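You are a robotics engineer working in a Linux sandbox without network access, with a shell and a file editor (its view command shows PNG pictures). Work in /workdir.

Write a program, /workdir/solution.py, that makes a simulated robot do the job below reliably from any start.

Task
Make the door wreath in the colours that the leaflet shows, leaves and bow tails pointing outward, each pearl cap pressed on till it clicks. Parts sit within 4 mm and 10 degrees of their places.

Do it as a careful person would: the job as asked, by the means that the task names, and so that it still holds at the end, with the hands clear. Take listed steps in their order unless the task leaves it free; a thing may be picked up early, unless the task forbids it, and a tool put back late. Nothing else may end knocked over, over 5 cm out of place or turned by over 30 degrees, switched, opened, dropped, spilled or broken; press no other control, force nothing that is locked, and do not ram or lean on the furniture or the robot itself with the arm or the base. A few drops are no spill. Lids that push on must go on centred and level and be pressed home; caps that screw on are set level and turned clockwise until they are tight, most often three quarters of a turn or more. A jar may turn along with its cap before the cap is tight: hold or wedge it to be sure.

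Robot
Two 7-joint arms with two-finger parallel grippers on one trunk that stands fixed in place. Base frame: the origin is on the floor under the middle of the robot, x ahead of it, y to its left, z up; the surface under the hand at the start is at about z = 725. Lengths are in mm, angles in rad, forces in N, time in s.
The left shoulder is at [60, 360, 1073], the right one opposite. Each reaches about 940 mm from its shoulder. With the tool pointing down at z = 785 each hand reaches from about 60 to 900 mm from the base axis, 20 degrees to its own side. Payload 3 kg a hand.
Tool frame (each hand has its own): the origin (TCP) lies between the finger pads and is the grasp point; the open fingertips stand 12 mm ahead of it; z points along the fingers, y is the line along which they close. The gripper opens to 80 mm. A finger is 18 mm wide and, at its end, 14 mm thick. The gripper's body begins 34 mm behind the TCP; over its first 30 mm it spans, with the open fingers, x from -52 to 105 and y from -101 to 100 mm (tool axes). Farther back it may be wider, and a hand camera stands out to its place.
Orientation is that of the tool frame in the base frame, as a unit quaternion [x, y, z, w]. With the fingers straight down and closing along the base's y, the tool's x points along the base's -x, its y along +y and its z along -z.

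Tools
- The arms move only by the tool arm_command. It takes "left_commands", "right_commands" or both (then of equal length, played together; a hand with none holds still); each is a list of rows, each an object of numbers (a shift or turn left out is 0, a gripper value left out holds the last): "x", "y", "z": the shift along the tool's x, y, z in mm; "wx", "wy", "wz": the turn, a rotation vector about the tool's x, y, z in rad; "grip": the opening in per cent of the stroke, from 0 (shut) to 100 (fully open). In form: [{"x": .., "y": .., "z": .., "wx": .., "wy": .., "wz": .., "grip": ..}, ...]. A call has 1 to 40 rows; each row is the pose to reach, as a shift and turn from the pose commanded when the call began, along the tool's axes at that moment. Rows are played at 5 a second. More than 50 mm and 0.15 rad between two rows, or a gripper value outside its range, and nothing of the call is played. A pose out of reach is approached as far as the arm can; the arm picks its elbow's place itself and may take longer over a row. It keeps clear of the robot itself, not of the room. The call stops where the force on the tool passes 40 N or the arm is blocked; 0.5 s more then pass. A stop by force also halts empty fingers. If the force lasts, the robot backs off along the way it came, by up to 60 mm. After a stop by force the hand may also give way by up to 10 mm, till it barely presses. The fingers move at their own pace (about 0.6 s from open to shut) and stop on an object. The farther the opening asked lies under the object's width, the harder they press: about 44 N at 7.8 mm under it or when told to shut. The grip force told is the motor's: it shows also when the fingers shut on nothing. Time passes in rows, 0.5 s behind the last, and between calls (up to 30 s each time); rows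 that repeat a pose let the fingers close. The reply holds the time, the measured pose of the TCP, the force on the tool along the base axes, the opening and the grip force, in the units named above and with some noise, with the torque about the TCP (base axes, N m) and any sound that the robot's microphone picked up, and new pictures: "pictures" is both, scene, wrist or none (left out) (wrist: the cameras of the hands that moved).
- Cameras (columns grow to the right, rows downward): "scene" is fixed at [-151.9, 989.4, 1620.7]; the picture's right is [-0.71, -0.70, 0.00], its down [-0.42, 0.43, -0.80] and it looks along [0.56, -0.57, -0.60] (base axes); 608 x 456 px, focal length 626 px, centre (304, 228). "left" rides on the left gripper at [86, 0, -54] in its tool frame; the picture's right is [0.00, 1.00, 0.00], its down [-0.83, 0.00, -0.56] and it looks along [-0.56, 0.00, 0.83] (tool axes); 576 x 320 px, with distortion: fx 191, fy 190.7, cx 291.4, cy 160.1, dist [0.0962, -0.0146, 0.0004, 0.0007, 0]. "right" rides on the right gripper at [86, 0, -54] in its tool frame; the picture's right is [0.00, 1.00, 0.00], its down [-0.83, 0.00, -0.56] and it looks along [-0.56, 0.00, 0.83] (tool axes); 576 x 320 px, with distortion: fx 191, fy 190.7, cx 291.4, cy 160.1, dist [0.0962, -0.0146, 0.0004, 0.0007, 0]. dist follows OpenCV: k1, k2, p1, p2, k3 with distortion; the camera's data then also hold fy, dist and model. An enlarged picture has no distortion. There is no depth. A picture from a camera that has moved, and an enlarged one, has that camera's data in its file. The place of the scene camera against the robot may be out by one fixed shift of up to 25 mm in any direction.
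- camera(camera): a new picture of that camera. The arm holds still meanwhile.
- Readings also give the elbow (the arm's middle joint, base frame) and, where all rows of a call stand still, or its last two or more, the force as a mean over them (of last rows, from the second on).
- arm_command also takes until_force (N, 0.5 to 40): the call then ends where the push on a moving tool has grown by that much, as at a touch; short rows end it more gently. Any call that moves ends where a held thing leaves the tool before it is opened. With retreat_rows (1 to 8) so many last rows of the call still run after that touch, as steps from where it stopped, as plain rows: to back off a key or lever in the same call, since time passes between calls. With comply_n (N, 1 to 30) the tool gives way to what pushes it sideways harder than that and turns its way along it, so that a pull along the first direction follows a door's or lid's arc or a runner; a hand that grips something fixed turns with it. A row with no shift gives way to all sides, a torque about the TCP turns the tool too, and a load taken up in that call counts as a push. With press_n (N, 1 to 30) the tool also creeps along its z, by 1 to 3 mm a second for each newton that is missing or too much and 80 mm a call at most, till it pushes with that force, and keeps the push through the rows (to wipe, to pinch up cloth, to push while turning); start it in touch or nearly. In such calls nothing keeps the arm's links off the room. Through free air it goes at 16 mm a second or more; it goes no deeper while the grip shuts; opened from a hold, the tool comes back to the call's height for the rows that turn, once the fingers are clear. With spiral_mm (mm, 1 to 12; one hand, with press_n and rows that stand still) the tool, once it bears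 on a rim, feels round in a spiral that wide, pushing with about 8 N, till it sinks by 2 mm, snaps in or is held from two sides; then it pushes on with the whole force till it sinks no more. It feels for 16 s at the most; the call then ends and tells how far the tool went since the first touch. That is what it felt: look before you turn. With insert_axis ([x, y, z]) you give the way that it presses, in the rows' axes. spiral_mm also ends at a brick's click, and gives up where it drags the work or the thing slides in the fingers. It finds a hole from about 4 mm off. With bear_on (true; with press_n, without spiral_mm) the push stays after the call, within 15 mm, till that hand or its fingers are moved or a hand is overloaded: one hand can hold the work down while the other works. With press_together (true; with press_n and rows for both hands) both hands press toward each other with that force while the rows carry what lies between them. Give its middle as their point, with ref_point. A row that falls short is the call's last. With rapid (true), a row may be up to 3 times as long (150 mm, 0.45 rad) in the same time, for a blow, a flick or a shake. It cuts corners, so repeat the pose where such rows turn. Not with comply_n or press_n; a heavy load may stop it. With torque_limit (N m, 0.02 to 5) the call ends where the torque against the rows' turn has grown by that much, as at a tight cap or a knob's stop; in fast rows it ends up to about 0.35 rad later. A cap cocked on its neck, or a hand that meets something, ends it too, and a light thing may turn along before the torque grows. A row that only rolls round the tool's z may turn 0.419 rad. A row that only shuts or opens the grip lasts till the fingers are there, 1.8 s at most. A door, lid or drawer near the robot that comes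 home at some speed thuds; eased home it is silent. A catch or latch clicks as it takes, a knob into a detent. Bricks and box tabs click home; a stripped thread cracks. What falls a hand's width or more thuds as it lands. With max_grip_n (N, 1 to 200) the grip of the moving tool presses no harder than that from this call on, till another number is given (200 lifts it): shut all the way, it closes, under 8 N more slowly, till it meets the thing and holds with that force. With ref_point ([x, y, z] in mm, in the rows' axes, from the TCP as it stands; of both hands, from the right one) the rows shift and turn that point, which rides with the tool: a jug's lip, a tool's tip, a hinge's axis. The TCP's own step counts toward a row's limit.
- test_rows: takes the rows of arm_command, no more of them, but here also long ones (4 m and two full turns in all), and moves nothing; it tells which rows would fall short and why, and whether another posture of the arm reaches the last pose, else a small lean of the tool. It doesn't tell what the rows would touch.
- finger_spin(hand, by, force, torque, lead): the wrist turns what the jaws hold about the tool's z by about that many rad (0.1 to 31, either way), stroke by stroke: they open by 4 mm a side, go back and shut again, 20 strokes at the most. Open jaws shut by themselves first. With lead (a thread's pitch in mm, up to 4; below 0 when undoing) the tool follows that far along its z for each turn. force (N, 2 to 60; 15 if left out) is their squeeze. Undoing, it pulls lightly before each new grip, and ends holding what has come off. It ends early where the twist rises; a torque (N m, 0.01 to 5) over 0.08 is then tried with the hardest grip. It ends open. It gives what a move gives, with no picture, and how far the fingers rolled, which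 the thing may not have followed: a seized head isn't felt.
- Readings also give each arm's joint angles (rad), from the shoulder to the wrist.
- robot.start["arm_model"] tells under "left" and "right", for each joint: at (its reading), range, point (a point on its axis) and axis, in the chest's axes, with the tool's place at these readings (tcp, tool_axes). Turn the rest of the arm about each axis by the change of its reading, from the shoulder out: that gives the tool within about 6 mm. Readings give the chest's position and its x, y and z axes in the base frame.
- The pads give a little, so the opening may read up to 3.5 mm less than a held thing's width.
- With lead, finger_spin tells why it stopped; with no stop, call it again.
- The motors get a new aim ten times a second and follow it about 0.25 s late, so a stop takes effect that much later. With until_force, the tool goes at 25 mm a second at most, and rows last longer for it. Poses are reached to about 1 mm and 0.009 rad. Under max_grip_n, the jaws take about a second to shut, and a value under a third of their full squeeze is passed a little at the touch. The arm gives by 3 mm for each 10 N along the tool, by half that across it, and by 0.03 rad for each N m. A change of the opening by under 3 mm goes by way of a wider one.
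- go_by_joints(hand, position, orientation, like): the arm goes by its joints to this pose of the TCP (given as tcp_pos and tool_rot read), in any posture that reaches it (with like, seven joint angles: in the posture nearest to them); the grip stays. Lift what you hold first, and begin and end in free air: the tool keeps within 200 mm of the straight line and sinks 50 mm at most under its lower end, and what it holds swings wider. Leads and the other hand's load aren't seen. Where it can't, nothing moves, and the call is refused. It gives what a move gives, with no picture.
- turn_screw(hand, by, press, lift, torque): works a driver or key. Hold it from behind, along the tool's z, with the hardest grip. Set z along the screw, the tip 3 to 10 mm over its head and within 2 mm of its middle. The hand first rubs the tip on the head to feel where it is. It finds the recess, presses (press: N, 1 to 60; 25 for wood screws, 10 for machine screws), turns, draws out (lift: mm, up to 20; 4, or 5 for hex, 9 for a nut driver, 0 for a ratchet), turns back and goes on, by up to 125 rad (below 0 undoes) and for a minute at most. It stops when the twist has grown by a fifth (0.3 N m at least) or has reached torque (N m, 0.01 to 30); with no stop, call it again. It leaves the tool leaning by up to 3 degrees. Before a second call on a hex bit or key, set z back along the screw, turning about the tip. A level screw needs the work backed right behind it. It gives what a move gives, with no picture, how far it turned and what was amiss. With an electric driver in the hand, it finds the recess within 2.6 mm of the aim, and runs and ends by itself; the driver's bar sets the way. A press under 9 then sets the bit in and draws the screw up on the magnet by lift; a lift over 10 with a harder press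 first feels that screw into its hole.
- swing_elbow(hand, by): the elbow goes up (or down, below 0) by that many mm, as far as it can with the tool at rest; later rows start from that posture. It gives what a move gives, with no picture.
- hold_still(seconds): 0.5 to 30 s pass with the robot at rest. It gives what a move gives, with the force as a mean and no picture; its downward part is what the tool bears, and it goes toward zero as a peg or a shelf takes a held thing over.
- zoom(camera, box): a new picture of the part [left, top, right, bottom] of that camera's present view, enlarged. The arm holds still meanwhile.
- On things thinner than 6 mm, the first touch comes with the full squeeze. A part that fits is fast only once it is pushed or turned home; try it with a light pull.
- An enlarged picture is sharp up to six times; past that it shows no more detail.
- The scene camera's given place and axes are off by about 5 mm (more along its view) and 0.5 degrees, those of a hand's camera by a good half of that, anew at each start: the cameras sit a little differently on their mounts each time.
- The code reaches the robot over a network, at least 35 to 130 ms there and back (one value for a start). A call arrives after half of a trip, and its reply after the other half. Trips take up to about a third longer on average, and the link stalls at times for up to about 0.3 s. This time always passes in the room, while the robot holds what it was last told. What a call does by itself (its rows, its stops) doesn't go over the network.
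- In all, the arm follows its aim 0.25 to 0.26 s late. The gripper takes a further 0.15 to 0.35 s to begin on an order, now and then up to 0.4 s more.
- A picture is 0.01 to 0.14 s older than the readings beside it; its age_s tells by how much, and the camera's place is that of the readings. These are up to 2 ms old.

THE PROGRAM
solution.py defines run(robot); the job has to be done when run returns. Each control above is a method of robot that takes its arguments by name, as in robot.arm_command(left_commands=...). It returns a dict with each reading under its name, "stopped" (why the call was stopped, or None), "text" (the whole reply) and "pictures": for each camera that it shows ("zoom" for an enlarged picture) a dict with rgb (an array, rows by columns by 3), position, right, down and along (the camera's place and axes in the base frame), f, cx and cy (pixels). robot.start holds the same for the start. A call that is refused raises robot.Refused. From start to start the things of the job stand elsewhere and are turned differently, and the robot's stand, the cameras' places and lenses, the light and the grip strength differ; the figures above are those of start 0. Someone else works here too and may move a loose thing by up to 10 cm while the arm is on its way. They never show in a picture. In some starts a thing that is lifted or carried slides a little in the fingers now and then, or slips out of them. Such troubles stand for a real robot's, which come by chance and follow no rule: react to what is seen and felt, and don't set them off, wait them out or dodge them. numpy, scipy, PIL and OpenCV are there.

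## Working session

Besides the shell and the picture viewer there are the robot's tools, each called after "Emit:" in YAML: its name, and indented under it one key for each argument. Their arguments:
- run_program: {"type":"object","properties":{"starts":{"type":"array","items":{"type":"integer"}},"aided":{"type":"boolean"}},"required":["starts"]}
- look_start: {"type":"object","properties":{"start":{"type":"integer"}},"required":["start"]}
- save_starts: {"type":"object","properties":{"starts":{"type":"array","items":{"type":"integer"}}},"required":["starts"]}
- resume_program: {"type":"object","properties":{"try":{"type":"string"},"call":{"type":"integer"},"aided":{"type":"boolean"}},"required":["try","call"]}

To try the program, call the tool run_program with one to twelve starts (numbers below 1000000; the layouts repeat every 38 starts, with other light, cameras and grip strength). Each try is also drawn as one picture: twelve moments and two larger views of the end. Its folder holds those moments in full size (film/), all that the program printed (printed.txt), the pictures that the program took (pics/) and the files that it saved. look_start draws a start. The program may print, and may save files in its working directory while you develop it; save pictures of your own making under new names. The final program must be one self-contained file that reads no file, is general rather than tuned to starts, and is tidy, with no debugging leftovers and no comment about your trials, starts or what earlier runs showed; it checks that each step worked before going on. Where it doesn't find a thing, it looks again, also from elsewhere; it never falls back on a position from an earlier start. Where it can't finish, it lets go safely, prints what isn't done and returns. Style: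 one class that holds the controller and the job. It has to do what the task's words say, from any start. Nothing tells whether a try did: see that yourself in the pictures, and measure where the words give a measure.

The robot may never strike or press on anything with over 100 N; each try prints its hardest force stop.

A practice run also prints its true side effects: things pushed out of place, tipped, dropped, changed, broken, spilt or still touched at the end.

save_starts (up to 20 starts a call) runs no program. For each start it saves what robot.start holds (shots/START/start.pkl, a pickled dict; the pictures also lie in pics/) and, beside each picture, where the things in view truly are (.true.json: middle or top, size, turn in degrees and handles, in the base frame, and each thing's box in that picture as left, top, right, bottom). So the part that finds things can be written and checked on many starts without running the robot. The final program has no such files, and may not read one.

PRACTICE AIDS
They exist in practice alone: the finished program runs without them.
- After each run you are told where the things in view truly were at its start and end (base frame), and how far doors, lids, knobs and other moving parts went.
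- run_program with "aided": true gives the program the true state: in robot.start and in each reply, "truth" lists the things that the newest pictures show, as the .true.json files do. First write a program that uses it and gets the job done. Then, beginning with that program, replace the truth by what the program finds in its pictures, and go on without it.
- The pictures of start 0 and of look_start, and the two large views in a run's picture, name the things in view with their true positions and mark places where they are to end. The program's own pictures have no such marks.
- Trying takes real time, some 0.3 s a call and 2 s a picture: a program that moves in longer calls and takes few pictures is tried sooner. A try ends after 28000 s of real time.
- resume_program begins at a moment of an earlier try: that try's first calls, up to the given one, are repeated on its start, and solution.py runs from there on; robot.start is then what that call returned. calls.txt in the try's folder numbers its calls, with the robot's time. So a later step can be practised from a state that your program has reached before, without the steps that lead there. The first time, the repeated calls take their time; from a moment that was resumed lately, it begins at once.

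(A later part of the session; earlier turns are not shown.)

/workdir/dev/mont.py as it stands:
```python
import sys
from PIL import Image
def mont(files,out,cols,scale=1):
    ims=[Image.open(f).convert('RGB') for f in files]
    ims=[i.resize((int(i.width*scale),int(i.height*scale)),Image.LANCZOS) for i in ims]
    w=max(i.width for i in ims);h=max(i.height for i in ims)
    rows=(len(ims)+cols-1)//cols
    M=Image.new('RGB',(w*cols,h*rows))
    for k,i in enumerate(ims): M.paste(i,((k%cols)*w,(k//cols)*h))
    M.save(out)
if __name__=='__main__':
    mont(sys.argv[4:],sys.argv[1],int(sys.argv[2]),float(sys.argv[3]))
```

View /workdir/dev/m1.png

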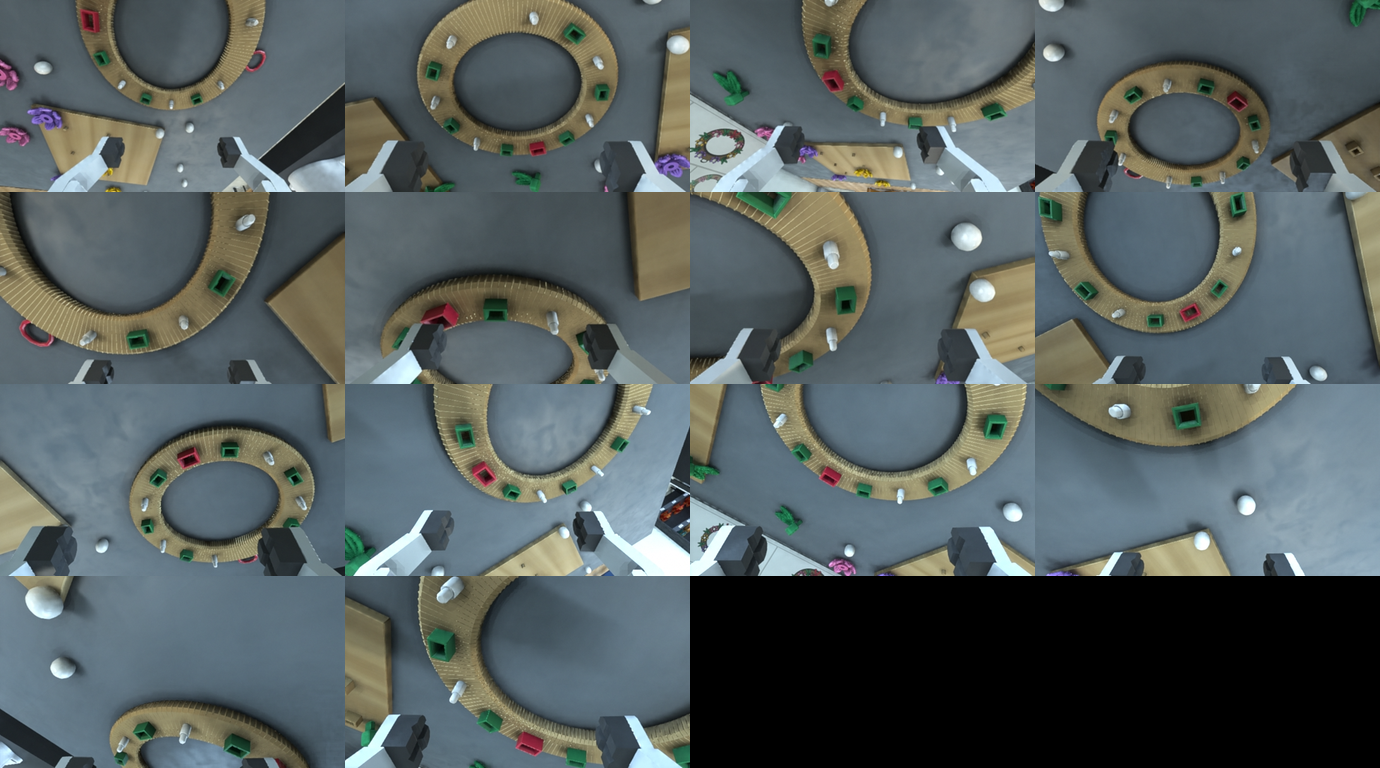

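View /workdir/dev/m2.png

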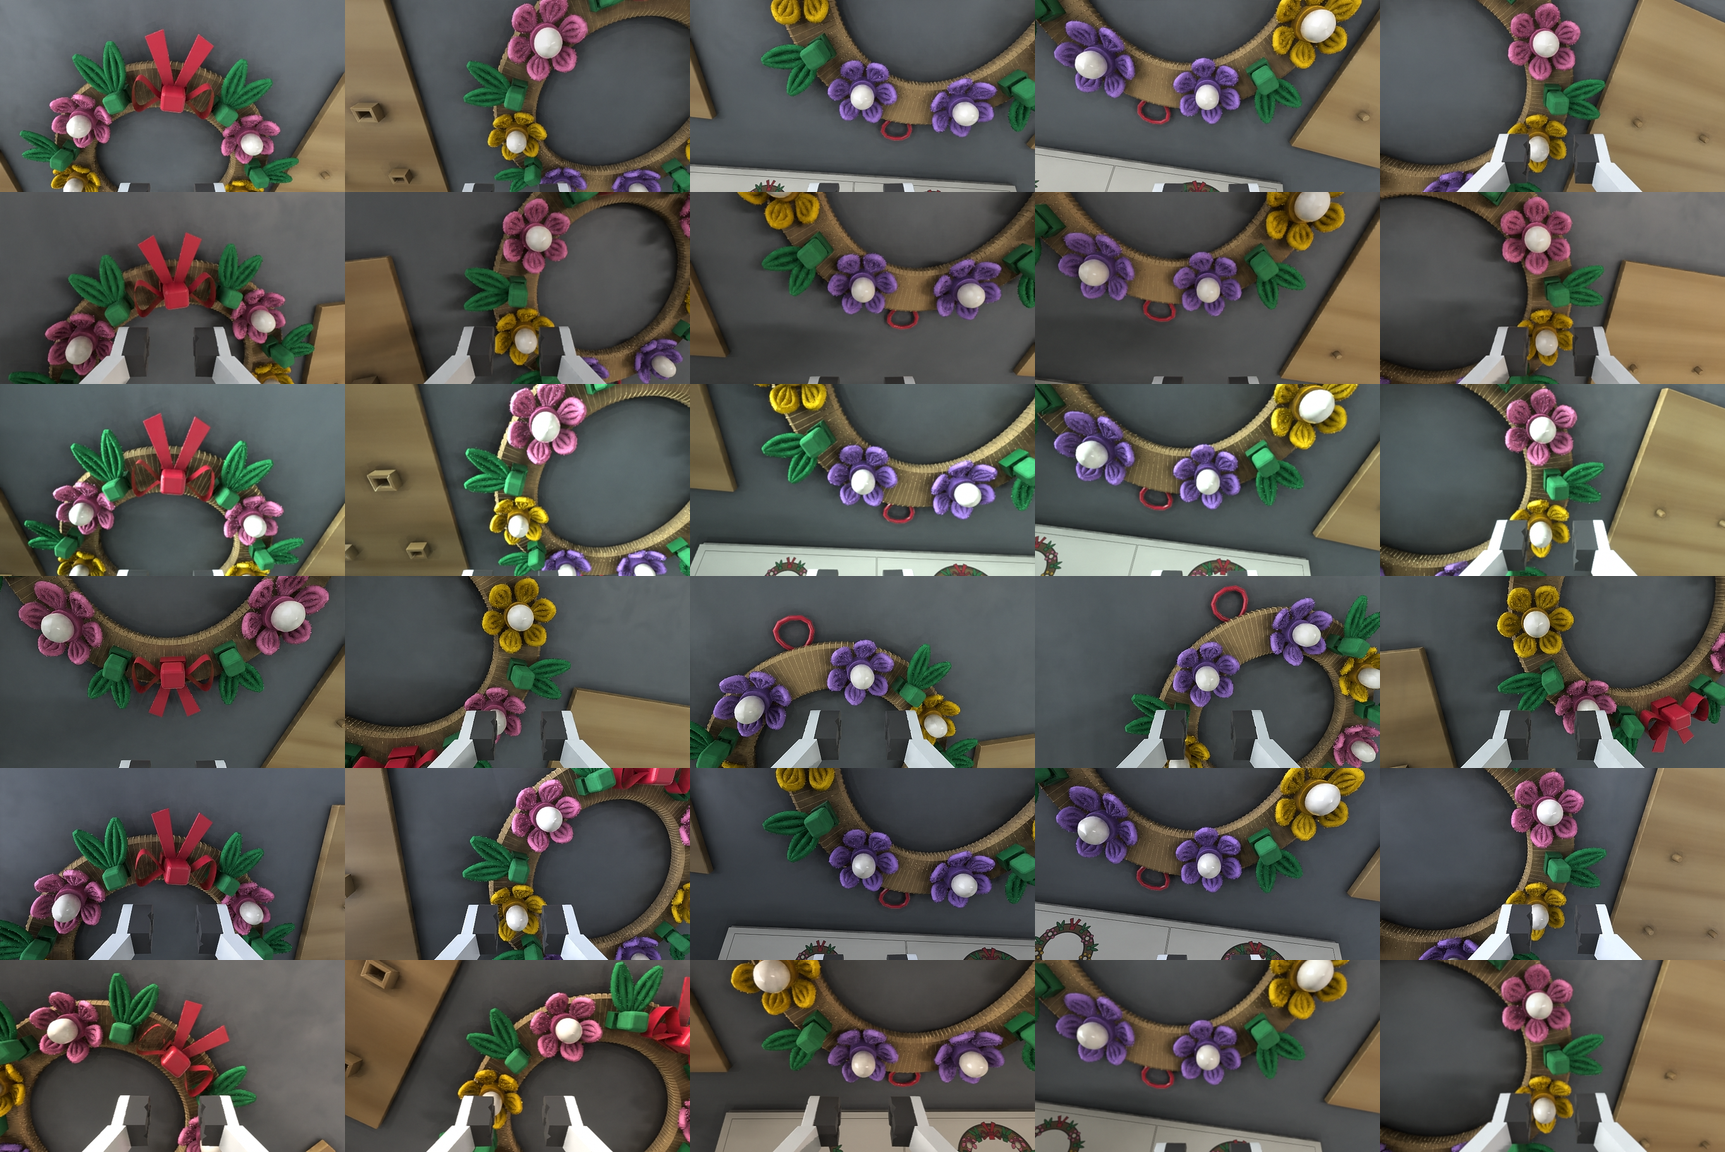

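View /workdir/dev/m3.png

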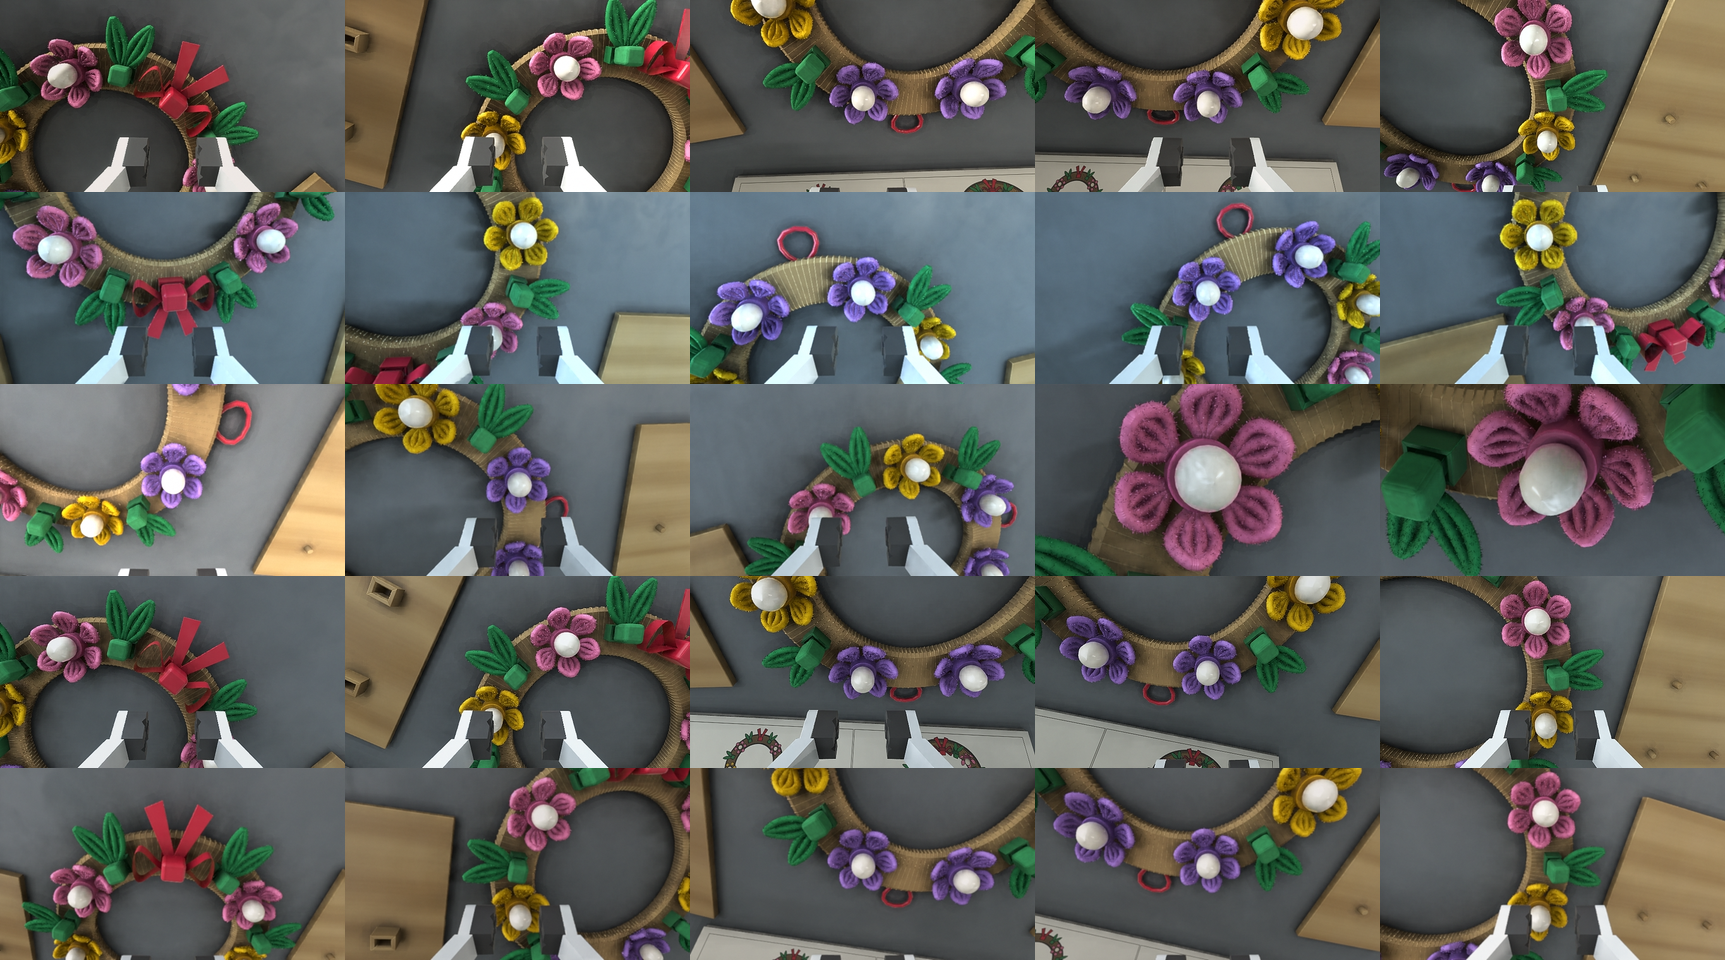

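Emit:
run_program:
  starts: [322,323,324,325,326,327,328,329,330,331,332]

```text
start 322: the program ran to its end; ended at 1161 s after 679 calls; force stops 1, the hardest at 40 N; side effects: none; picture: runs/035_start322/film.png
truly, at the start (base frame, mm): wreath ring middle [603.0, 146.0, 741.0], turned -83.0 degrees; pink blossom middle [582.0, 439.0, 741.0], turned 95.0 degrees; leaf sprig middle [667.0, -415.0, 733.0], turned -91.0 degrees; yellow blossom middle [786.0, 658.0, 733.0], turned -113.0 degrees; leaf sprig middle [468.0, -90.0, 733.0], turned -100.0 degrees; purple blossom middle [822.0, 561.0, 733.0], turned -74.0 degrees; leaf sprig middle [608.0, -48.0, 741.0], turned 83.0 degrees; purple blossom middle [755.0, 344.0, 741.0], turned 174.0 degrees; leaf sprig middle [719.0, -169.0, 746.0], turned -137.0 degrees; yellow blossom middle [698.0, 436.0, 741.0], turned 154.0 degrees; leaf sprig middle [866.0, -345.0, 733.0], turned -6.0 degrees; pink blossom middle [918.0, 404.0, 733.0], turned -126.0 degrees; leaf sprig middle [690.0, -53.0, 748.0], turned 160.0 degrees; ribbon bow middle [798.0, -174.0, 748.0], turned 72.0 degrees; pearl cap middle [540.0, 501.0, 742.0], turned 93.0 degrees; pearl cap middle [402.0, 510.0, 734.0], turned 167.0 degrees
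truly, at the end (base frame, mm): wreath ring middle [599.0, 147.0, 741.0], turned -82.0 degrees; pink blossom middle [535.0, 60.0, 747.0], turned 59.0 degrees; leaf sprig middle [646.0, 248.0, 752.0], turned -31.0 degrees; yellow blossom middle [621.0, 52.0, 747.0], turned -130.0 degrees; leaf sprig middle [671.0, 64.0, 752.0], turned -134.0 degrees; purple blossom middle [681.0, 115.0, 747.0], turned -138.0 degrees; leaf sprig middle [487.0, 81.0, 752.0], turned 123.0 degrees; purple blossom middle [669.0, 202.0, 747.0], turned 154.0 degrees; leaf sprig middle [575.0, 28.0, 752.0], turned 175.0 degrees; yellow blossom middle [595.0, 246.0, 747.0], turned 145.0 degrees; leaf sprig middle [473.0, 183.0, 752.0], turned 72.0 degrees; pink blossom middle [514.0, 215.0, 747.0], turned 137.0 degrees; leaf sprig middle [544.0, 257.0, 752.0], turned 21.0 degrees; ribbon bow middle [470.0, 130.0, 754.0], turned -83.0 degrees; pearl cap middle [513.0, 215.0, 759.0], turned 61.0 degrees; pearl cap middle [669.0, 201.0, 759.0], turned -122.0 degrees
The wreath is done.

start 323: the program ran to its end; ended at 1154 s after 668 calls; force stops 0; side effects: none; picture: runs/035_start323/film.png
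truly, at the start (base frame, mm): wreath ring middle [715.0, 86.0, 741.0], turned -91.0 degrees; pink blossom middle [847.0, 271.0, 735.0], turned 74.0 degrees; leaf sprig middle [701.0, -380.0, 740.0], turned -152.0 degrees; yellow blossom middle [610.0, 590.0, 733.0], turned 83.0 degrees; leaf sprig middle [745.0, -212.0, 741.0], turned -69.0 degrees; purple blossom middle [502.0, 100.0, 733.0], turned 144.0 degrees; leaf sprig middle [839.0, -298.0, 738.0], turned -126.0 degrees; purple blossom middle [741.0, 531.0, 740.0], turned -45.0 degrees; leaf sprig middle [512.0, -19.0, 733.0], turned 52.0 degrees; yellow blossom middle [916.0, 389.0, 733.0], turned 130.0 degrees; leaf sprig middle [635.0, -360.0, 741.0], turned -170.0 degrees; pink blossom middle [464.0, 333.0, 733.0], turned -54.0 degrees; leaf sprig middle [784.0, -80.0, 733.0], turned -97.0 degrees; ribbon bow middle [613.0, -268.0, 748.0], turned 82.0 degrees; pearl cap middle [782.0, 234.0, 734.0], turned -175.0 degrees; pearl cap middle [635.0, 517.0, 742.0], turned -93.0 degrees
truly, at the end (base frame, mm): wreath ring middle [715.0, 87.0, 741.0], turned -92.0 degrees; pink blossom middle [636.0, 11.0, 747.0], turned 49.0 degrees; leaf sprig middle [778.0, 178.0, 752.0], turned -40.0 degrees; yellow blossom middle [720.0, -11.0, 747.0], turned 42.0 degrees; leaf sprig middle [593.0, 40.0, 752.0], turned 114.0 degrees; purple blossom middle [792.0, 128.0, 747.0], turned -157.0 degrees; leaf sprig middle [772.0, -7.0, 752.0], turned -143.0 degrees; purple blossom middle [790.0, 42.0, 747.0], turned -87.0 degrees; leaf sprig middle [596.0, 143.0, 752.0], turned 62.0 degrees; yellow blossom middle [726.0, 185.0, 747.0], turned -165.0 degrees; leaf sprig middle [679.0, 204.0, 752.0], turned 11.0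 degrees; pink blossom middle [641.0, 168.0, 747.0], turned -54.0 degrees; leaf sprig middle [671.0, -27.0, 752.0], turned 165.0 degrees; ribbon bow middle [585.0, 92.0, 754.0], turned -92.0 degrees; pearl cap middle [726.0, 185.0, 759.0], turned 39.0 degrees; pearl cap middle [793.0, 128.0, 759.0], turned -126.0 degrees
The wreath is done.

start 324: the program ran to its end; ended at 1394 s after 836 calls; force stops 0; side effects: none; picture: runs/035_start324/film.png
truly, at the start (base frame, mm): wreath ring middle [658.0, 31.0, 741.0], turned -90.0 degrees; pink blossom middle [373.0, 254.0, 733.0], turned -135.0 degrees; leaf sprig middle [602.0, -489.0, 733.0], turned -168.0 degrees; yellow blossom middle [664.0, 490.0, 738.0], turned 108.0 degrees; leaf sprig middle [599.0, -280.0, 747.0], turned -50.0 degrees; purple blossom middle [889.0, 260.0, 733.0], turned 9.0 degrees; leaf sprig middle [767.0, -466.0, 733.0], turned -138.0 degrees; purple blossom middle [519.0, 287.0, 741.0], turned -4.0 degrees; leaf sprig middle [881.0, -300.0, 733.0], turned 1.0 degrees; yellow blossom middle [695.0, 304.0, 741.0], turned -104.0 degrees; leaf sprig middle [786.0, -158.0, 740.0], turned 105.0 degrees; pink blossom middle [696.0, 214.0, 741.0], turned 60.0 degrees; leaf sprig middle [515.0, -275.0, 737.0], turned -17.0 degrees; ribbon bow middle [579.0, -371.0, 748.0], turned 61.0 degrees; pearl cap middle [762.0, 291.0, 742.0], turned 32.0 degrees; pearl cap middle [849.0, 517.0, 734.0], turned 103.0 degrees
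truly, at the end (base frame, mm): wreath ring middle [658.0, 29.0, 741.0], turned -89.0 degrees; pink blossom middle [582.0, -49.0, 747.0], turned 172.0 degrees; leaf sprig middle [538.0, -23.0, 752.0], turned 116.0 degrees; yellow blossom middle [668.0, -68.0, 747.0], turned -17.0 degrees; leaf sprig middle [619.0, -86.0, 752.0], turned 168.0 degrees; purple blossom middle [735.0, -12.0, 747.0], turned -25.0 degrees; leaf sprig middle [719.0, -62.0, 752.0], turned -141.0 degrees; purple blossom middle [733.0, 74.0, 747.0], turned 27.0 degrees; leaf sprig middle [537.0, 80.0, 752.0], turned 65.0 degrees; yellow blossom middle [666.0, 128.0, 747.0], turned -102.0 degrees; leaf sprig middle [717.0, 123.0, 752.0], turned -38.0 degrees; pink blossom middle [581.0, 107.0, 747.0], turned 70.0 degrees; leaf sprig middle [617.0, 145.0, 752.0], turned 13.0 degrees; ribbon bow middle [527.0, 28.0, 754.0], turned -89.0 degrees; pearl cap middle [665.0, 127.0, 759.0], turned 42.0 degrees; pearl cap middle [735.0, -13.0, 759.0], turned 97.0 degrees
green leaf: the grip is 0 mm wide
white pearl: it isn't where it was
white pearl: it isn't where it was
The wreath is done.

start 325: the program ran to its end; ended at 1392 s after 853 calls; force stops 0; side effects: none; picture: runs/035_start325/film.png
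truly, at the start (base frame, mm): wreath ring middle [566.0, 138.0, 741.0], turned -80.0 degrees; pink blossom middle [925.0, 477.0, 733.0], turned 71.0 degrees; leaf sprig middle [809.0, 52.0, 733.0], turned 15.0 degrees; yellow blossom middle [483.0, 418.0, 733.0], turned -134.0 degrees; leaf sprig middle [806.0, -122.0, 741.0], turned -17.0 degrees; purple blossom middle [774.0, 406.0, 741.0], turned -126.0 degrees; leaf sprig middle [922.0, -243.0, 733.0], turned -79.0 degrees; purple blossom middle [661.0, 514.0, 741.0], turned 57.0 degrees; leaf sprig middle [861.0, -350.0, 733.0], turned -176.0 degrees; yellow blossom middle [484.0, 589.0, 733.0], turned -1.0 degrees; leaf sprig middle [685.0, -83.0, 746.0], turned 177.0 degrees; pink blossom middle [648.0, 386.0, 741.0], turned -61.0 degrees; leaf sprig middle [592.0, -291.0, 741.0], turned -10.0 degrees; ribbon bow middle [406.0, -91.0, 740.0], turned 35.0 degrees; pearl cap middle [653.0, 659.0, 734.0], turned -42.0 degrees; pearl cap middle [606.0, 323.0, 742.0], turned 27.0 degrees
truly, at the end (base frame, mm): wreath ring middle [562.0, 141.0, 741.0], turned -80.0 degrees; pink blossom middle [474.0, 206.0, 747.0], turned -101.0 degrees; leaf sprig middle [606.0, 243.0, 752.0], turned -29.0 degrees; yellow blossom middle [554.0, 239.0, 747.0], turned -153.0 degrees; leaf sprig middle [503.0, 249.0, 752.0], turned 23.0 degrees; purple blossom middle [644.0, 111.0, 747.0], turned -137.0 degrees; leaf sprig middle [637.0, 60.0, 752.0], turned -132.0 degrees; purple blossom middle [630.0, 197.0, 747.0], turned 36.0 degrees; leaf sprig middle [452.0, 70.0, 752.0], turned 125.0 degrees; yellow blossom middle [587.0, 47.0, 747.0], turned -67.0 degrees; leaf sprig middle [542.0, 21.0, 752.0], turned 177.0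 degrees; pink blossom middle [500.0, 51.0, 747.0], turned -120.0 degrees; leaf sprig middle [435.0, 172.0, 752.0], turned 74.0 degrees; ribbon bow middle [434.0, 120.0, 754.0], turned -80.0 degrees; pearl cap middle [630.0, 197.0, 759.0], turned -75.0 degrees; pearl cap middle [554.0, 239.0, 759.0], turned 42.0 degrees
green leaf: it slipped in the fingers
pink blossom: it slipped in the fingers
purple blossom: it slipped in the fingers
The wreath is done.

start 326: the program ran to its end; ended at 1197 s after 725 calls; force stops 0; side effects: none; picture: runs/035_start326/film.png
truly, at the start (base frame, mm): wreath ring middle [643.0, 66.0, 741.0], turned 89.0 degrees; pink blossom middle [356.0, 341.0, 733.0], turned -165.0 degrees; leaf sprig middle [786.0, -445.0, 733.0], turned -176.0 degrees; yellow blossom middle [636.0, 345.0, 741.0], turned -90.0 degrees; leaf sprig middle [407.0, -214.0, 733.0], turned -29.0 degrees; purple blossom middle [553.0, 241.0, 741.0], turned 28.0 degrees; leaf sprig middle [630.0, -482.0, 733.0], turned 93.0 degrees; purple blossom middle [658.0, 532.0, 733.0], turned 93.0 degrees; leaf sprig middle [633.0, -116.0, 734.0], turned 110.0 degrees; yellow blossom middle [719.0, 285.0, 741.0], turned 94.0 degrees; leaf sprig middle [570.0, -286.0, 746.0], turned 69.0 degrees; pink blossom middle [786.0, 415.0, 738.0], turned -173.0 degrees; leaf sprig middle [564.0, -384.0, 741.0], turned 124.0 degrees; ribbon bow middle [730.0, -268.0, 748.0], turned 167.0 degrees; pearl cap middle [443.0, 275.0, 734.0], turned -13.0 degrees; pearl cap middle [419.0, 184.0, 734.0], turned -155.0 degrees
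truly, at the end (base frame, mm): wreath ring middle [624.0, 63.0, 741.0], turned 87.0 degrees; pink blossom middle [696.0, -20.0, 747.0], turned -175.0 degrees; leaf sprig middle [741.0, 5.0, 752.0], turned -119.0 degrees; yellow blossom middle [621.0, 161.0, 747.0], turned -80.0 degrees; leaf sprig middle [670.0, 175.0, 752.0], turned -16.0 degrees; purple blossom middle [550.0, 109.0, 747.0], turned 31.0 degrees; leaf sprig middle [747.0, 107.0, 752.0], turned -67.0 degrees; purple blossom middle [546.0, 23.0, 747.0], turned 83.0 degrees; leaf sprig middle [559.0, -27.0, 752.0], turned 138.0 degrees; yellow blossom middle [610.0, -35.0, 747.0], turned 75.0 degrees; leaf sprig middle [569.0, 158.0, 752.0], turned 36.0 degrees; pink blossom middle [704.0, 137.0, 747.0], turned 167.0 degrees; leaf sprig middle [657.0, -55.0, 752.0], turned -170.0 degrees; ribbon bow middle [755.0, 55.0, 753.0], turned 87.0 degrees; pearl cap middle [696.0, -20.0, 759.0], turned -75.0 degrees; pearl cap middle [550.0, 110.0, 759.0], turned -155.0 degrees
pink blossom: it slipped in the fingers
white pearl: it doesn't seem to be home
The wreath is done.

start 327: the program ran to its end; ended at 1173 s after 678 calls; force stops 0; side effects: none; picture: runs/035_start327/film.png
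truly, at the start (base frame, mm): wreath ring middle [543.0, 34.0, 741.0], turned -77.0 degrees; pink blossom middle [882.0, 297.0, 733.0], turned -133.0 degrees; leaf sprig middle [571.0, -446.0, 733.0], turned 87.0 degrees; yellow blossom middle [818.0, 475.0, 741.0], turned 100.0 degrees; leaf sprig middle [661.0, -343.0, 741.0], turned 134.0 degrees; purple blossom middle [704.0, 280.0, 741.0], turned -8.0 degrees; leaf sprig middle [862.0, -273.0, 737.0], turned 176.0 degrees; purple blossom middle [706.0, 579.0, 733.0], turned -70.0 degrees; leaf sprig middle [584.0, -197.0, 740.0], turned 110.0 degrees; yellow blossom middle [554.0, 358.0, 737.0], turned 49.0 degrees; leaf sprig middle [764.0, 17.0, 733.0], turned 162.0 degrees; pink blossom middle [848.0, 7.0, 733.0], turned -90.0 degrees; leaf sprig middle [727.0, -521.0, 733.0], turned 117.0 degrees; ribbon bow middle [542.0, -282.0, 735.0], turned -104.0 degrees; pearl cap middle [536.0, 529.0, 734.0], turned -20.0 degrees; pearl cap middle [707.0, 422.0, 742.0], turned 55.0 degrees
truly, at the end (base frame, mm): wreath ring middle [537.0, 37.0, 741.0], turned -76.0 degrees; pink blossom middle [482.0, -56.0, 747.0], turned -174.0 degrees; leaf sprig middle [407.0, 58.0, 752.0], turned 78.0 degrees; yellow blossom middle [569.0, -54.0, 747.0], turned 57.0 degrees; leaf sprig middle [432.0, -41.0, 752.0], turned 130.0 degrees; purple blossom middle [600.0, 98.0, 747.0], turned -20.0 degrees; leaf sprig middle [573.0, 142.0, 752.0], turned -24.0 degrees; purple blossom middle [621.0, 14.0, 747.0], turned -132.0 degrees; leaf sprig middle [526.0, -84.0, 752.0], turned -179.0 degrees; yellow blossom middle [521.0, 134.0, 747.0], turned 31.0 degrees; leaf sprig middle [618.0, -37.0, 752.0], turned -127.0 degrees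; pink blossom middle [443.0, 95.0, 747.0], turned -38.0 degrees; leaf sprig middle [469.0, 140.0, 752.0], turned 27.0 degrees; ribbon bow middle [411.0, 6.0, 754.0], turned -76.0 degrees; pearl cap middle [444.0, 95.0, 759.0], turned -71.0 degrees; pearl cap middle [600.0, 99.0, 759.0], turned 22.0 degrees
The wreath is done.

start 328: the program ran to its end; ended at 1034 s after 620 calls; force stops 0; side effects: none; picture: runs/035_start328/film.png
truly, at the start (base frame, mm): wreath ring middle [658.0, 31.0, 741.0], turned -90.0 degrees; pink blossom middle [628.0, 494.0, 733.0], turned -97.0 degrees; leaf sprig middle [621.0, -157.0, 741.0], turned 83.0 degrees; yellow blossom middle [646.0, 297.0, 741.0], turned -164.0 degrees; leaf sprig middle [563.0, -353.0, 741.0], turned -12.0 degrees; purple blossom middle [400.0, 43.0, 733.0], turned -64.0 degrees; leaf sprig middle [734.0, -135.0, 736.0], turned -9.0 degrees; purple blossom middle [387.0, 327.0, 733.0], turned 71.0 degrees; leaf sprig middle [576.0, -512.0, 733.0], turned -97.0 degrees; yellow blossom middle [774.0, 453.0, 738.0], turned 138.0 degrees; leaf sprig middle [858.0, -251.0, 733.0], turned -67.0 degrees; pink blossom middle [855.0, 323.0, 733.0], turned -156.0 degrees; leaf sprig middle [804.0, -154.0, 733.0], turned 20.0 degrees; ribbon bow middle [341.0, -56.0, 740.0], turned -107.0 degrees; pearl cap middle [595.0, 391.0, 742.0], turned 179.0 degrees; pearl cap middle [336.0, 433.0, 734.0], turned 11.0 degrees
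truly, at the end (base frame, mm): wreath ring middle [653.0, 28.0, 741.0], turned -90.0 degrees; pink blossom middle [576.0, 107.0, 747.0], turned -172.0 degrees; leaf sprig middle [532.0, -23.0, 752.0], turned 116.0 degrees; yellow blossom middle [661.0, 127.0, 747.0], turned -163.0 degrees; leaf sprig middle [713.0, -64.0, 752.0], turned -141.0 degrees; purple blossom middle [729.0, -15.0, 747.0], turned -85.0 degrees; leaf sprig middle [613.0, 144.0, 752.0], turned 13.0 degrees; purple blossom middle [729.0, 72.0, 747.0], turned -34.0 degrees; leaf sprig middle [613.0, -87.0, 752.0], turned 167.0 degrees; yellow blossom middle [661.0, -69.0, 747.0], turned 43.0 degrees; leaf sprig middle [713.0, 121.0, 752.0], turned -39.0 degrees; pink blossom middle [577.0, -50.0, 747.0], turned 172.0 degrees; leaf sprig middle [533.0, 81.0, 752.0], turned 64.0 degrees; ribbon bow middle [523.0, 29.0, 754.0], turned -90.0 degrees; pearl cap middle [577.0, 107.0, 759.0], turned 126.0 degrees; pearl cap middle [729.0, -15.0, 759.0], turned 99.0 degrees
The wreath is done.

start 329: the program ran to its end; ended at 1192 s after 687 calls; force stops 0; side effects: none; picture: runs/035_start329/film.png
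truly, at the start (base frame, mm): wreath ring middle [662.0, 48.0, 741.0], turned 98.0 degrees; pink blossom middle [601.0, 551.0, 733.0], turned -29.0 degrees; leaf sprig middle [621.0, -246.0, 741.0], turned 111.0 degrees; yellow blossom middle [456.0, 558.0, 733.0], turned 166.0 degrees; leaf sprig middle [561.0, -138.0, 736.0], turned 38.0 degrees; purple blossom middle [586.0, 305.0, 741.0], turned 136.0 degrees; leaf sprig middle [367.0, -66.0, 733.0], turned 73.0 degrees; purple blossom middle [851.0, 500.0, 733.0], turned -142.0 degrees; leaf sprig middle [474.0, -157.0, 733.0], turned -73.0 degrees; yellow blossom middle [707.0, 390.0, 741.0], turned 48.0 degrees; leaf sprig middle [651.0, -421.0, 738.0], turned 129.0 degrees; pink blossom middle [439.0, 76.0, 733.0], turned 108.0 degrees; leaf sprig middle [795.0, -357.0, 736.0], turned -112.0 degrees; ribbon bow middle [796.0, -252.0, 740.0], turned -72.0 degrees; pearl cap middle [400.0, 189.0, 734.0], turned -101.0 degrees; pearl cap middle [604.0, 457.0, 742.0], turned -60.0 degrees
truly, at the end (base frame, mm): wreath ring middle [659.0, 50.0, 741.0], turned 98.0 degrees; pink blossom middle [745.0, -18.0, 747.0], turned -103.0 degrees; leaf sprig middle [612.0, -51.0, 752.0], turned 149.0 degrees; yellow blossom middle [664.0, -49.0, 747.0], turned 145.0 degrees; leaf sprig middle [587.0, 132.0, 752.0], turned 46.0 degrees; purple blossom middle [590.0, -4.0, 747.0], turned 93.0 degrees; leaf sprig middle [715.0, -60.0, 752.0], turned -159.0 degrees; purple blossom middle [578.0, 82.0, 747.0], turned -138.0 degrees; leaf sprig middle [772.0, 116.0, 752.0], turned -56.0 degrees; yellow blossom middle [637.0, 144.0, 747.0], turned 51.0 degrees; leaf sprig middle [683.0, 169.0, 752.0], turned -5.0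 degrees; pink blossom middle [724.0, 137.0, 747.0], turned 119.0 degrees; leaf sprig middle [786.0, 15.0, 752.0], turned -108.0 degrees; ribbon bow middle [788.0, 67.0, 754.0], turned 98.0 degrees; pearl cap middle [664.0, -49.0, 759.0], turned -127.0 degrees; pearl cap middle [578.0, 82.0, 759.0], turned -94.0 degrees
pink blossom: it isn't where it was
pink blossom: it isn't where it was
white pearl: it doesn't seem to be home
The wreath is done.

start 330: the program ran to its end; ended at 1121 s after 699 calls; force stops 0; side effects: none; picture: runs/035_start330/film.png
truly, at the start (base frame, mm): wreath ring middle [588.0, 29.0, 741.0], turned -12.0 degrees; pink blossom middle [699.0, 411.0, 741.0], turned -91.0 degrees; leaf sprig middle [544.0, -378.0, 741.0], turned -106.0 degrees; yellow blossom middle [705.0, 561.0, 733.0], turned 112.0 degrees; leaf sprig middle [602.0, -173.0, 741.0], turned -59.0 degrees; purple blossom middle [544.0, 555.0, 733.0], turned -28.0 degrees; leaf sprig middle [767.0, -376.0, 740.0], turned -156.0 degrees; purple blossom middle [625.0, 404.0, 741.0], turned -85.0 degrees; leaf sprig middle [787.0, -119.0, 733.0], turned 126.0 degrees; yellow blossom middle [793.0, 354.0, 736.0], turned -73.0 degrees; leaf sprig middle [827.0, -465.0, 733.0], turned 4.0 degrees; pink blossom middle [885.0, 342.0, 733.0], turned 135.0 degrees; leaf sprig middle [459.0, -266.0, 733.0], turned 75.0 degrees; ribbon bow middle [617.0, -327.0, 748.0], turned 79.0 degrees; pearl cap middle [444.0, 427.0, 734.0], turned -177.0 degrees; pearl cap middle [724.0, 229.0, 742.0], turned -163.0 degrees
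truly, at the end (base frame, mm): wreath ring middle [587.0, 31.0, 741.0], turned -12.0 degrees; pink blossom middle [646.0, -60.0, 747.0], turned -171.0 degrees; leaf sprig middle [691.0, -32.0, 752.0], turned -115.0 degrees; yellow blossom middle [493.0, 60.0, 747.0], turned 95.0 degrees; leaf sprig middle [690.0, 70.0, 752.0], turned -64.0 degrees; purple blossom middle [645.0, 96.0, 747.0], turned -68.0 degrees; leaf sprig middle [611.0, -97.0, 752.0], turned -167.0 degrees; purple blossom middle [560.0, 115.0, 747.0], turned 164.0 degrees; leaf sprig middle [511.0, -76.0, 752.0], turned 142.0 degrees; yellow blossom middle [683.0, 19.0, 747.0], turned -120.0 degrees; leaf sprig middle [508.0, 109.0, 752.0], turned 39.0 degrees; pink blossom middle [494.0, -27.0, 747.0], turned 86.0 degrees; leaf sprig middle [465.0, 17.0, 752.0], turned 91.0 degrees; ribbon bow middle [558.0, -97.0, 752.0], turned -12.0 degrees; pearl cap middle [645.0, 97.0, 759.0], turned 86.0 degrees; pearl cap middle [683.0, 19.0, 759.0], turned 176.0 degrees
purple blossom: it slipped in the fingers
The wreath is done.

start 331: the program ran to its end; ended at 1118 s after 661 calls; force stops 0; side effects: none; picture: runs/035_start331/film.png
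truly, at the start (base frame, mm): wreath ring middle [691.0, 122.0, 741.0], turned 6.0 degrees; pink blossom middle [711.0, 638.0, 733.0], turned -72.0 degrees; leaf sprig middle [423.0, -47.0, 733.0], turned 44.0 degrees; yellow blossom middle [856.0, 432.0, 733.0], turned 66.0 degrees; leaf sprig middle [394.0, -145.0, 733.0], turned -51.0 degrees; purple blossom middle [738.0, 346.0, 741.0], turned 83.0 degrees; leaf sprig middle [721.0, -421.0, 733.0], turned -178.0 degrees; purple blossom middle [612.0, 454.0, 742.0], turned -60.0 degrees; leaf sprig middle [675.0, -215.0, 741.0], turned 174.0 degrees; yellow blossom middle [712.0, 432.0, 741.0], turned -90.0 degrees; leaf sprig middle [728.0, -304.0, 741.0], turned 104.0 degrees; pink blossom middle [815.0, 601.0, 733.0], turned -98.0 degrees; leaf sprig middle [841.0, -279.0, 733.0], turned 109.0 degrees; ribbon bow middle [848.0, -151.0, 740.0], turned -83.0 degrees; pearl cap middle [415.0, 270.0, 734.0], turned -21.0 degrees; pearl cap middle [431.0, 324.0, 734.0], turned -67.0 degrees
truly, at the end (base frame, mm): wreath ring middle [686.0, 122.0, 741.0], turned 6.0 degrees; pink blossom middle [771.0, 55.0, 747.0], turned -92.0 degrees; leaf sprig middle [587.0, 172.0, 752.0], turned 58.0 degrees; yellow blossom middle [782.0, 141.0, 747.0], turned 19.0 degrees; leaf sprig middle [771.0, 192.0, 752.0], turned -45.0 degrees; purple blossom middle [720.0, 203.0, 747.0], turned 70.0 degrees; leaf sprig middle [804.0, 94.0, 752.0], turned -97.0 degrees; purple blossom middle [634.0, 194.0, 747.0], turned -119.0 degrees; leaf sprig middle [647.0, -3.0, 752.0], turned 160.0 degrees; yellow blossom middle [587.0, 121.0, 747.0], turned -127.0 degrees; leaf sprig middle [575.0, 70.0, 752.0], turned 109.0 degrees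; pink blossom middle [616.0, 39.0, 747.0], turned -135.0 degrees; leaf sprig middle [749.0, 8.0, 752.0], turned -148.0 degrees; ribbon bow middle [699.0, -7.0, 754.0], turned 6.0 degrees; pearl cap middle [634.0, 193.0, 759.0], turned -48.0 degrees; pearl cap middle [720.0, 203.0, 759.0], turned -138.0 degrees
The wreath is done.

start 332: the program ran to its end; ended at 1274 s after 780 calls; force stops 0; side effects: none; picture: runs/035_start332/film.png
truly, at the start (base frame, mm): wreath ring middle [651.0, 148.0, 741.0], turned -81.0 degrees; pink blossom middle [381.0, 448.0, 733.0], turned -79.0 degrees; leaf sprig middle [374.0, -67.0, 733.0], turned 88.0 degrees; yellow blossom middle [539.0, 648.0, 733.0], turned 102.0 degrees; leaf sprig middle [592.0, -253.0, 748.0], turned -60.0 degrees; purple blossom middle [556.0, 418.0, 741.0], turned -171.0 degrees; leaf sprig middle [593.0, -346.0, 735.0], turned -24.0 degrees; purple blossom middle [669.0, 614.0, 733.0], turned -105.0 degrees; leaf sprig middle [910.0, -191.0, 733.0], turned -13.0 degrees; yellow blossom middle [791.0, 570.0, 737.0], turned 167.0 degrees; leaf sprig middle [914.0, -280.0, 733.0], turned -167.0 degrees; pink blossom middle [629.0, 505.0, 741.0], turned 1.0 degrees; leaf sprig middle [520.0, -304.0, 739.0], turned 179.0 degrees; ribbon bow middle [639.0, -125.0, 748.0], turned 96.0 degrees; pearl cap middle [421.0, 252.0, 734.0], turned 97.0 degrees; pearl cap middle [346.0, 311.0, 734.0], turned -81.0 degrees
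truly, at the end (base frame, mm): wreath ring middle [649.0, 146.0, 741.0], turned -80.0 degrees; pink blossom middle [587.0, 57.0, 747.0], turned -58.0 degrees; leaf sprig middle [628.0, 26.0, 752.0], turned 177.0 degrees; yellow blossom middle [641.0, 245.0, 747.0], turned 86.0 degrees; leaf sprig middle [723.0, 65.0, 752.0], turned -132.0 degrees; purple blossom middle [717.0, 203.0, 747.0], turned 155.0 degrees; leaf sprig middle [539.0, 76.0, 752.0], turned 125.0 degrees; purple blossom middle [731.0, 116.0, 747.0], turned -136.0 degrees; leaf sprig middle [693.0, 248.0, 752.0], turned -29.0 degrees; yellow blossom middle [674.0, 52.0, 747.0], turned 173.0 degrees; leaf sprig middle [590.0, 254.0, 752.0], turned 22.0 degrees; pink blossom middle [561.0, 211.0, 747.0], turned -41.0 degrees; leaf sprig middle [522.0, 178.0, 752.0], turned 74.0 degrees; ribbon bow middle [521.0, 126.0, 754.0], turned -81.0 degrees; pearl cap middle [674.0, 52.0, 759.0], turned 77.0 degrees; pearl cap middle [717.0, 202.0, 759.0], turned 24.0 degrees
white pearl: it isn't where it was
white pearl: it isn't where it was
The wreath is done.
```

```bash
cd /workdir; cmp solution.py dev/sol034.py && echo same; F=""; for s in 322 323 324 325 326 327 328 329 330 331 332; do F="$F $(ls runs/035_start$s/pics/*zoom.png | tail -5 | tr '\n' ' ')"; done; set -- $F; python dev/mont.py dev/m2.png 5 0.6 ${@:1:30}; python dev/mont.py dev/m3.png 5 0.6 ${@:31:25}; cat runs/035_start322/printed.txt; awk '{$1="";$2="";$3="";print}' runs/035_start322/calls.txt | sort | uniq -c; grep -n -i "stop\|force" runs/035_start322/calls.txt | head
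```

```text
same
The wreath is done.
    197    arm_command
     15    camera
    159    go_by_joints
    165    hold_still
    143    zoom
```

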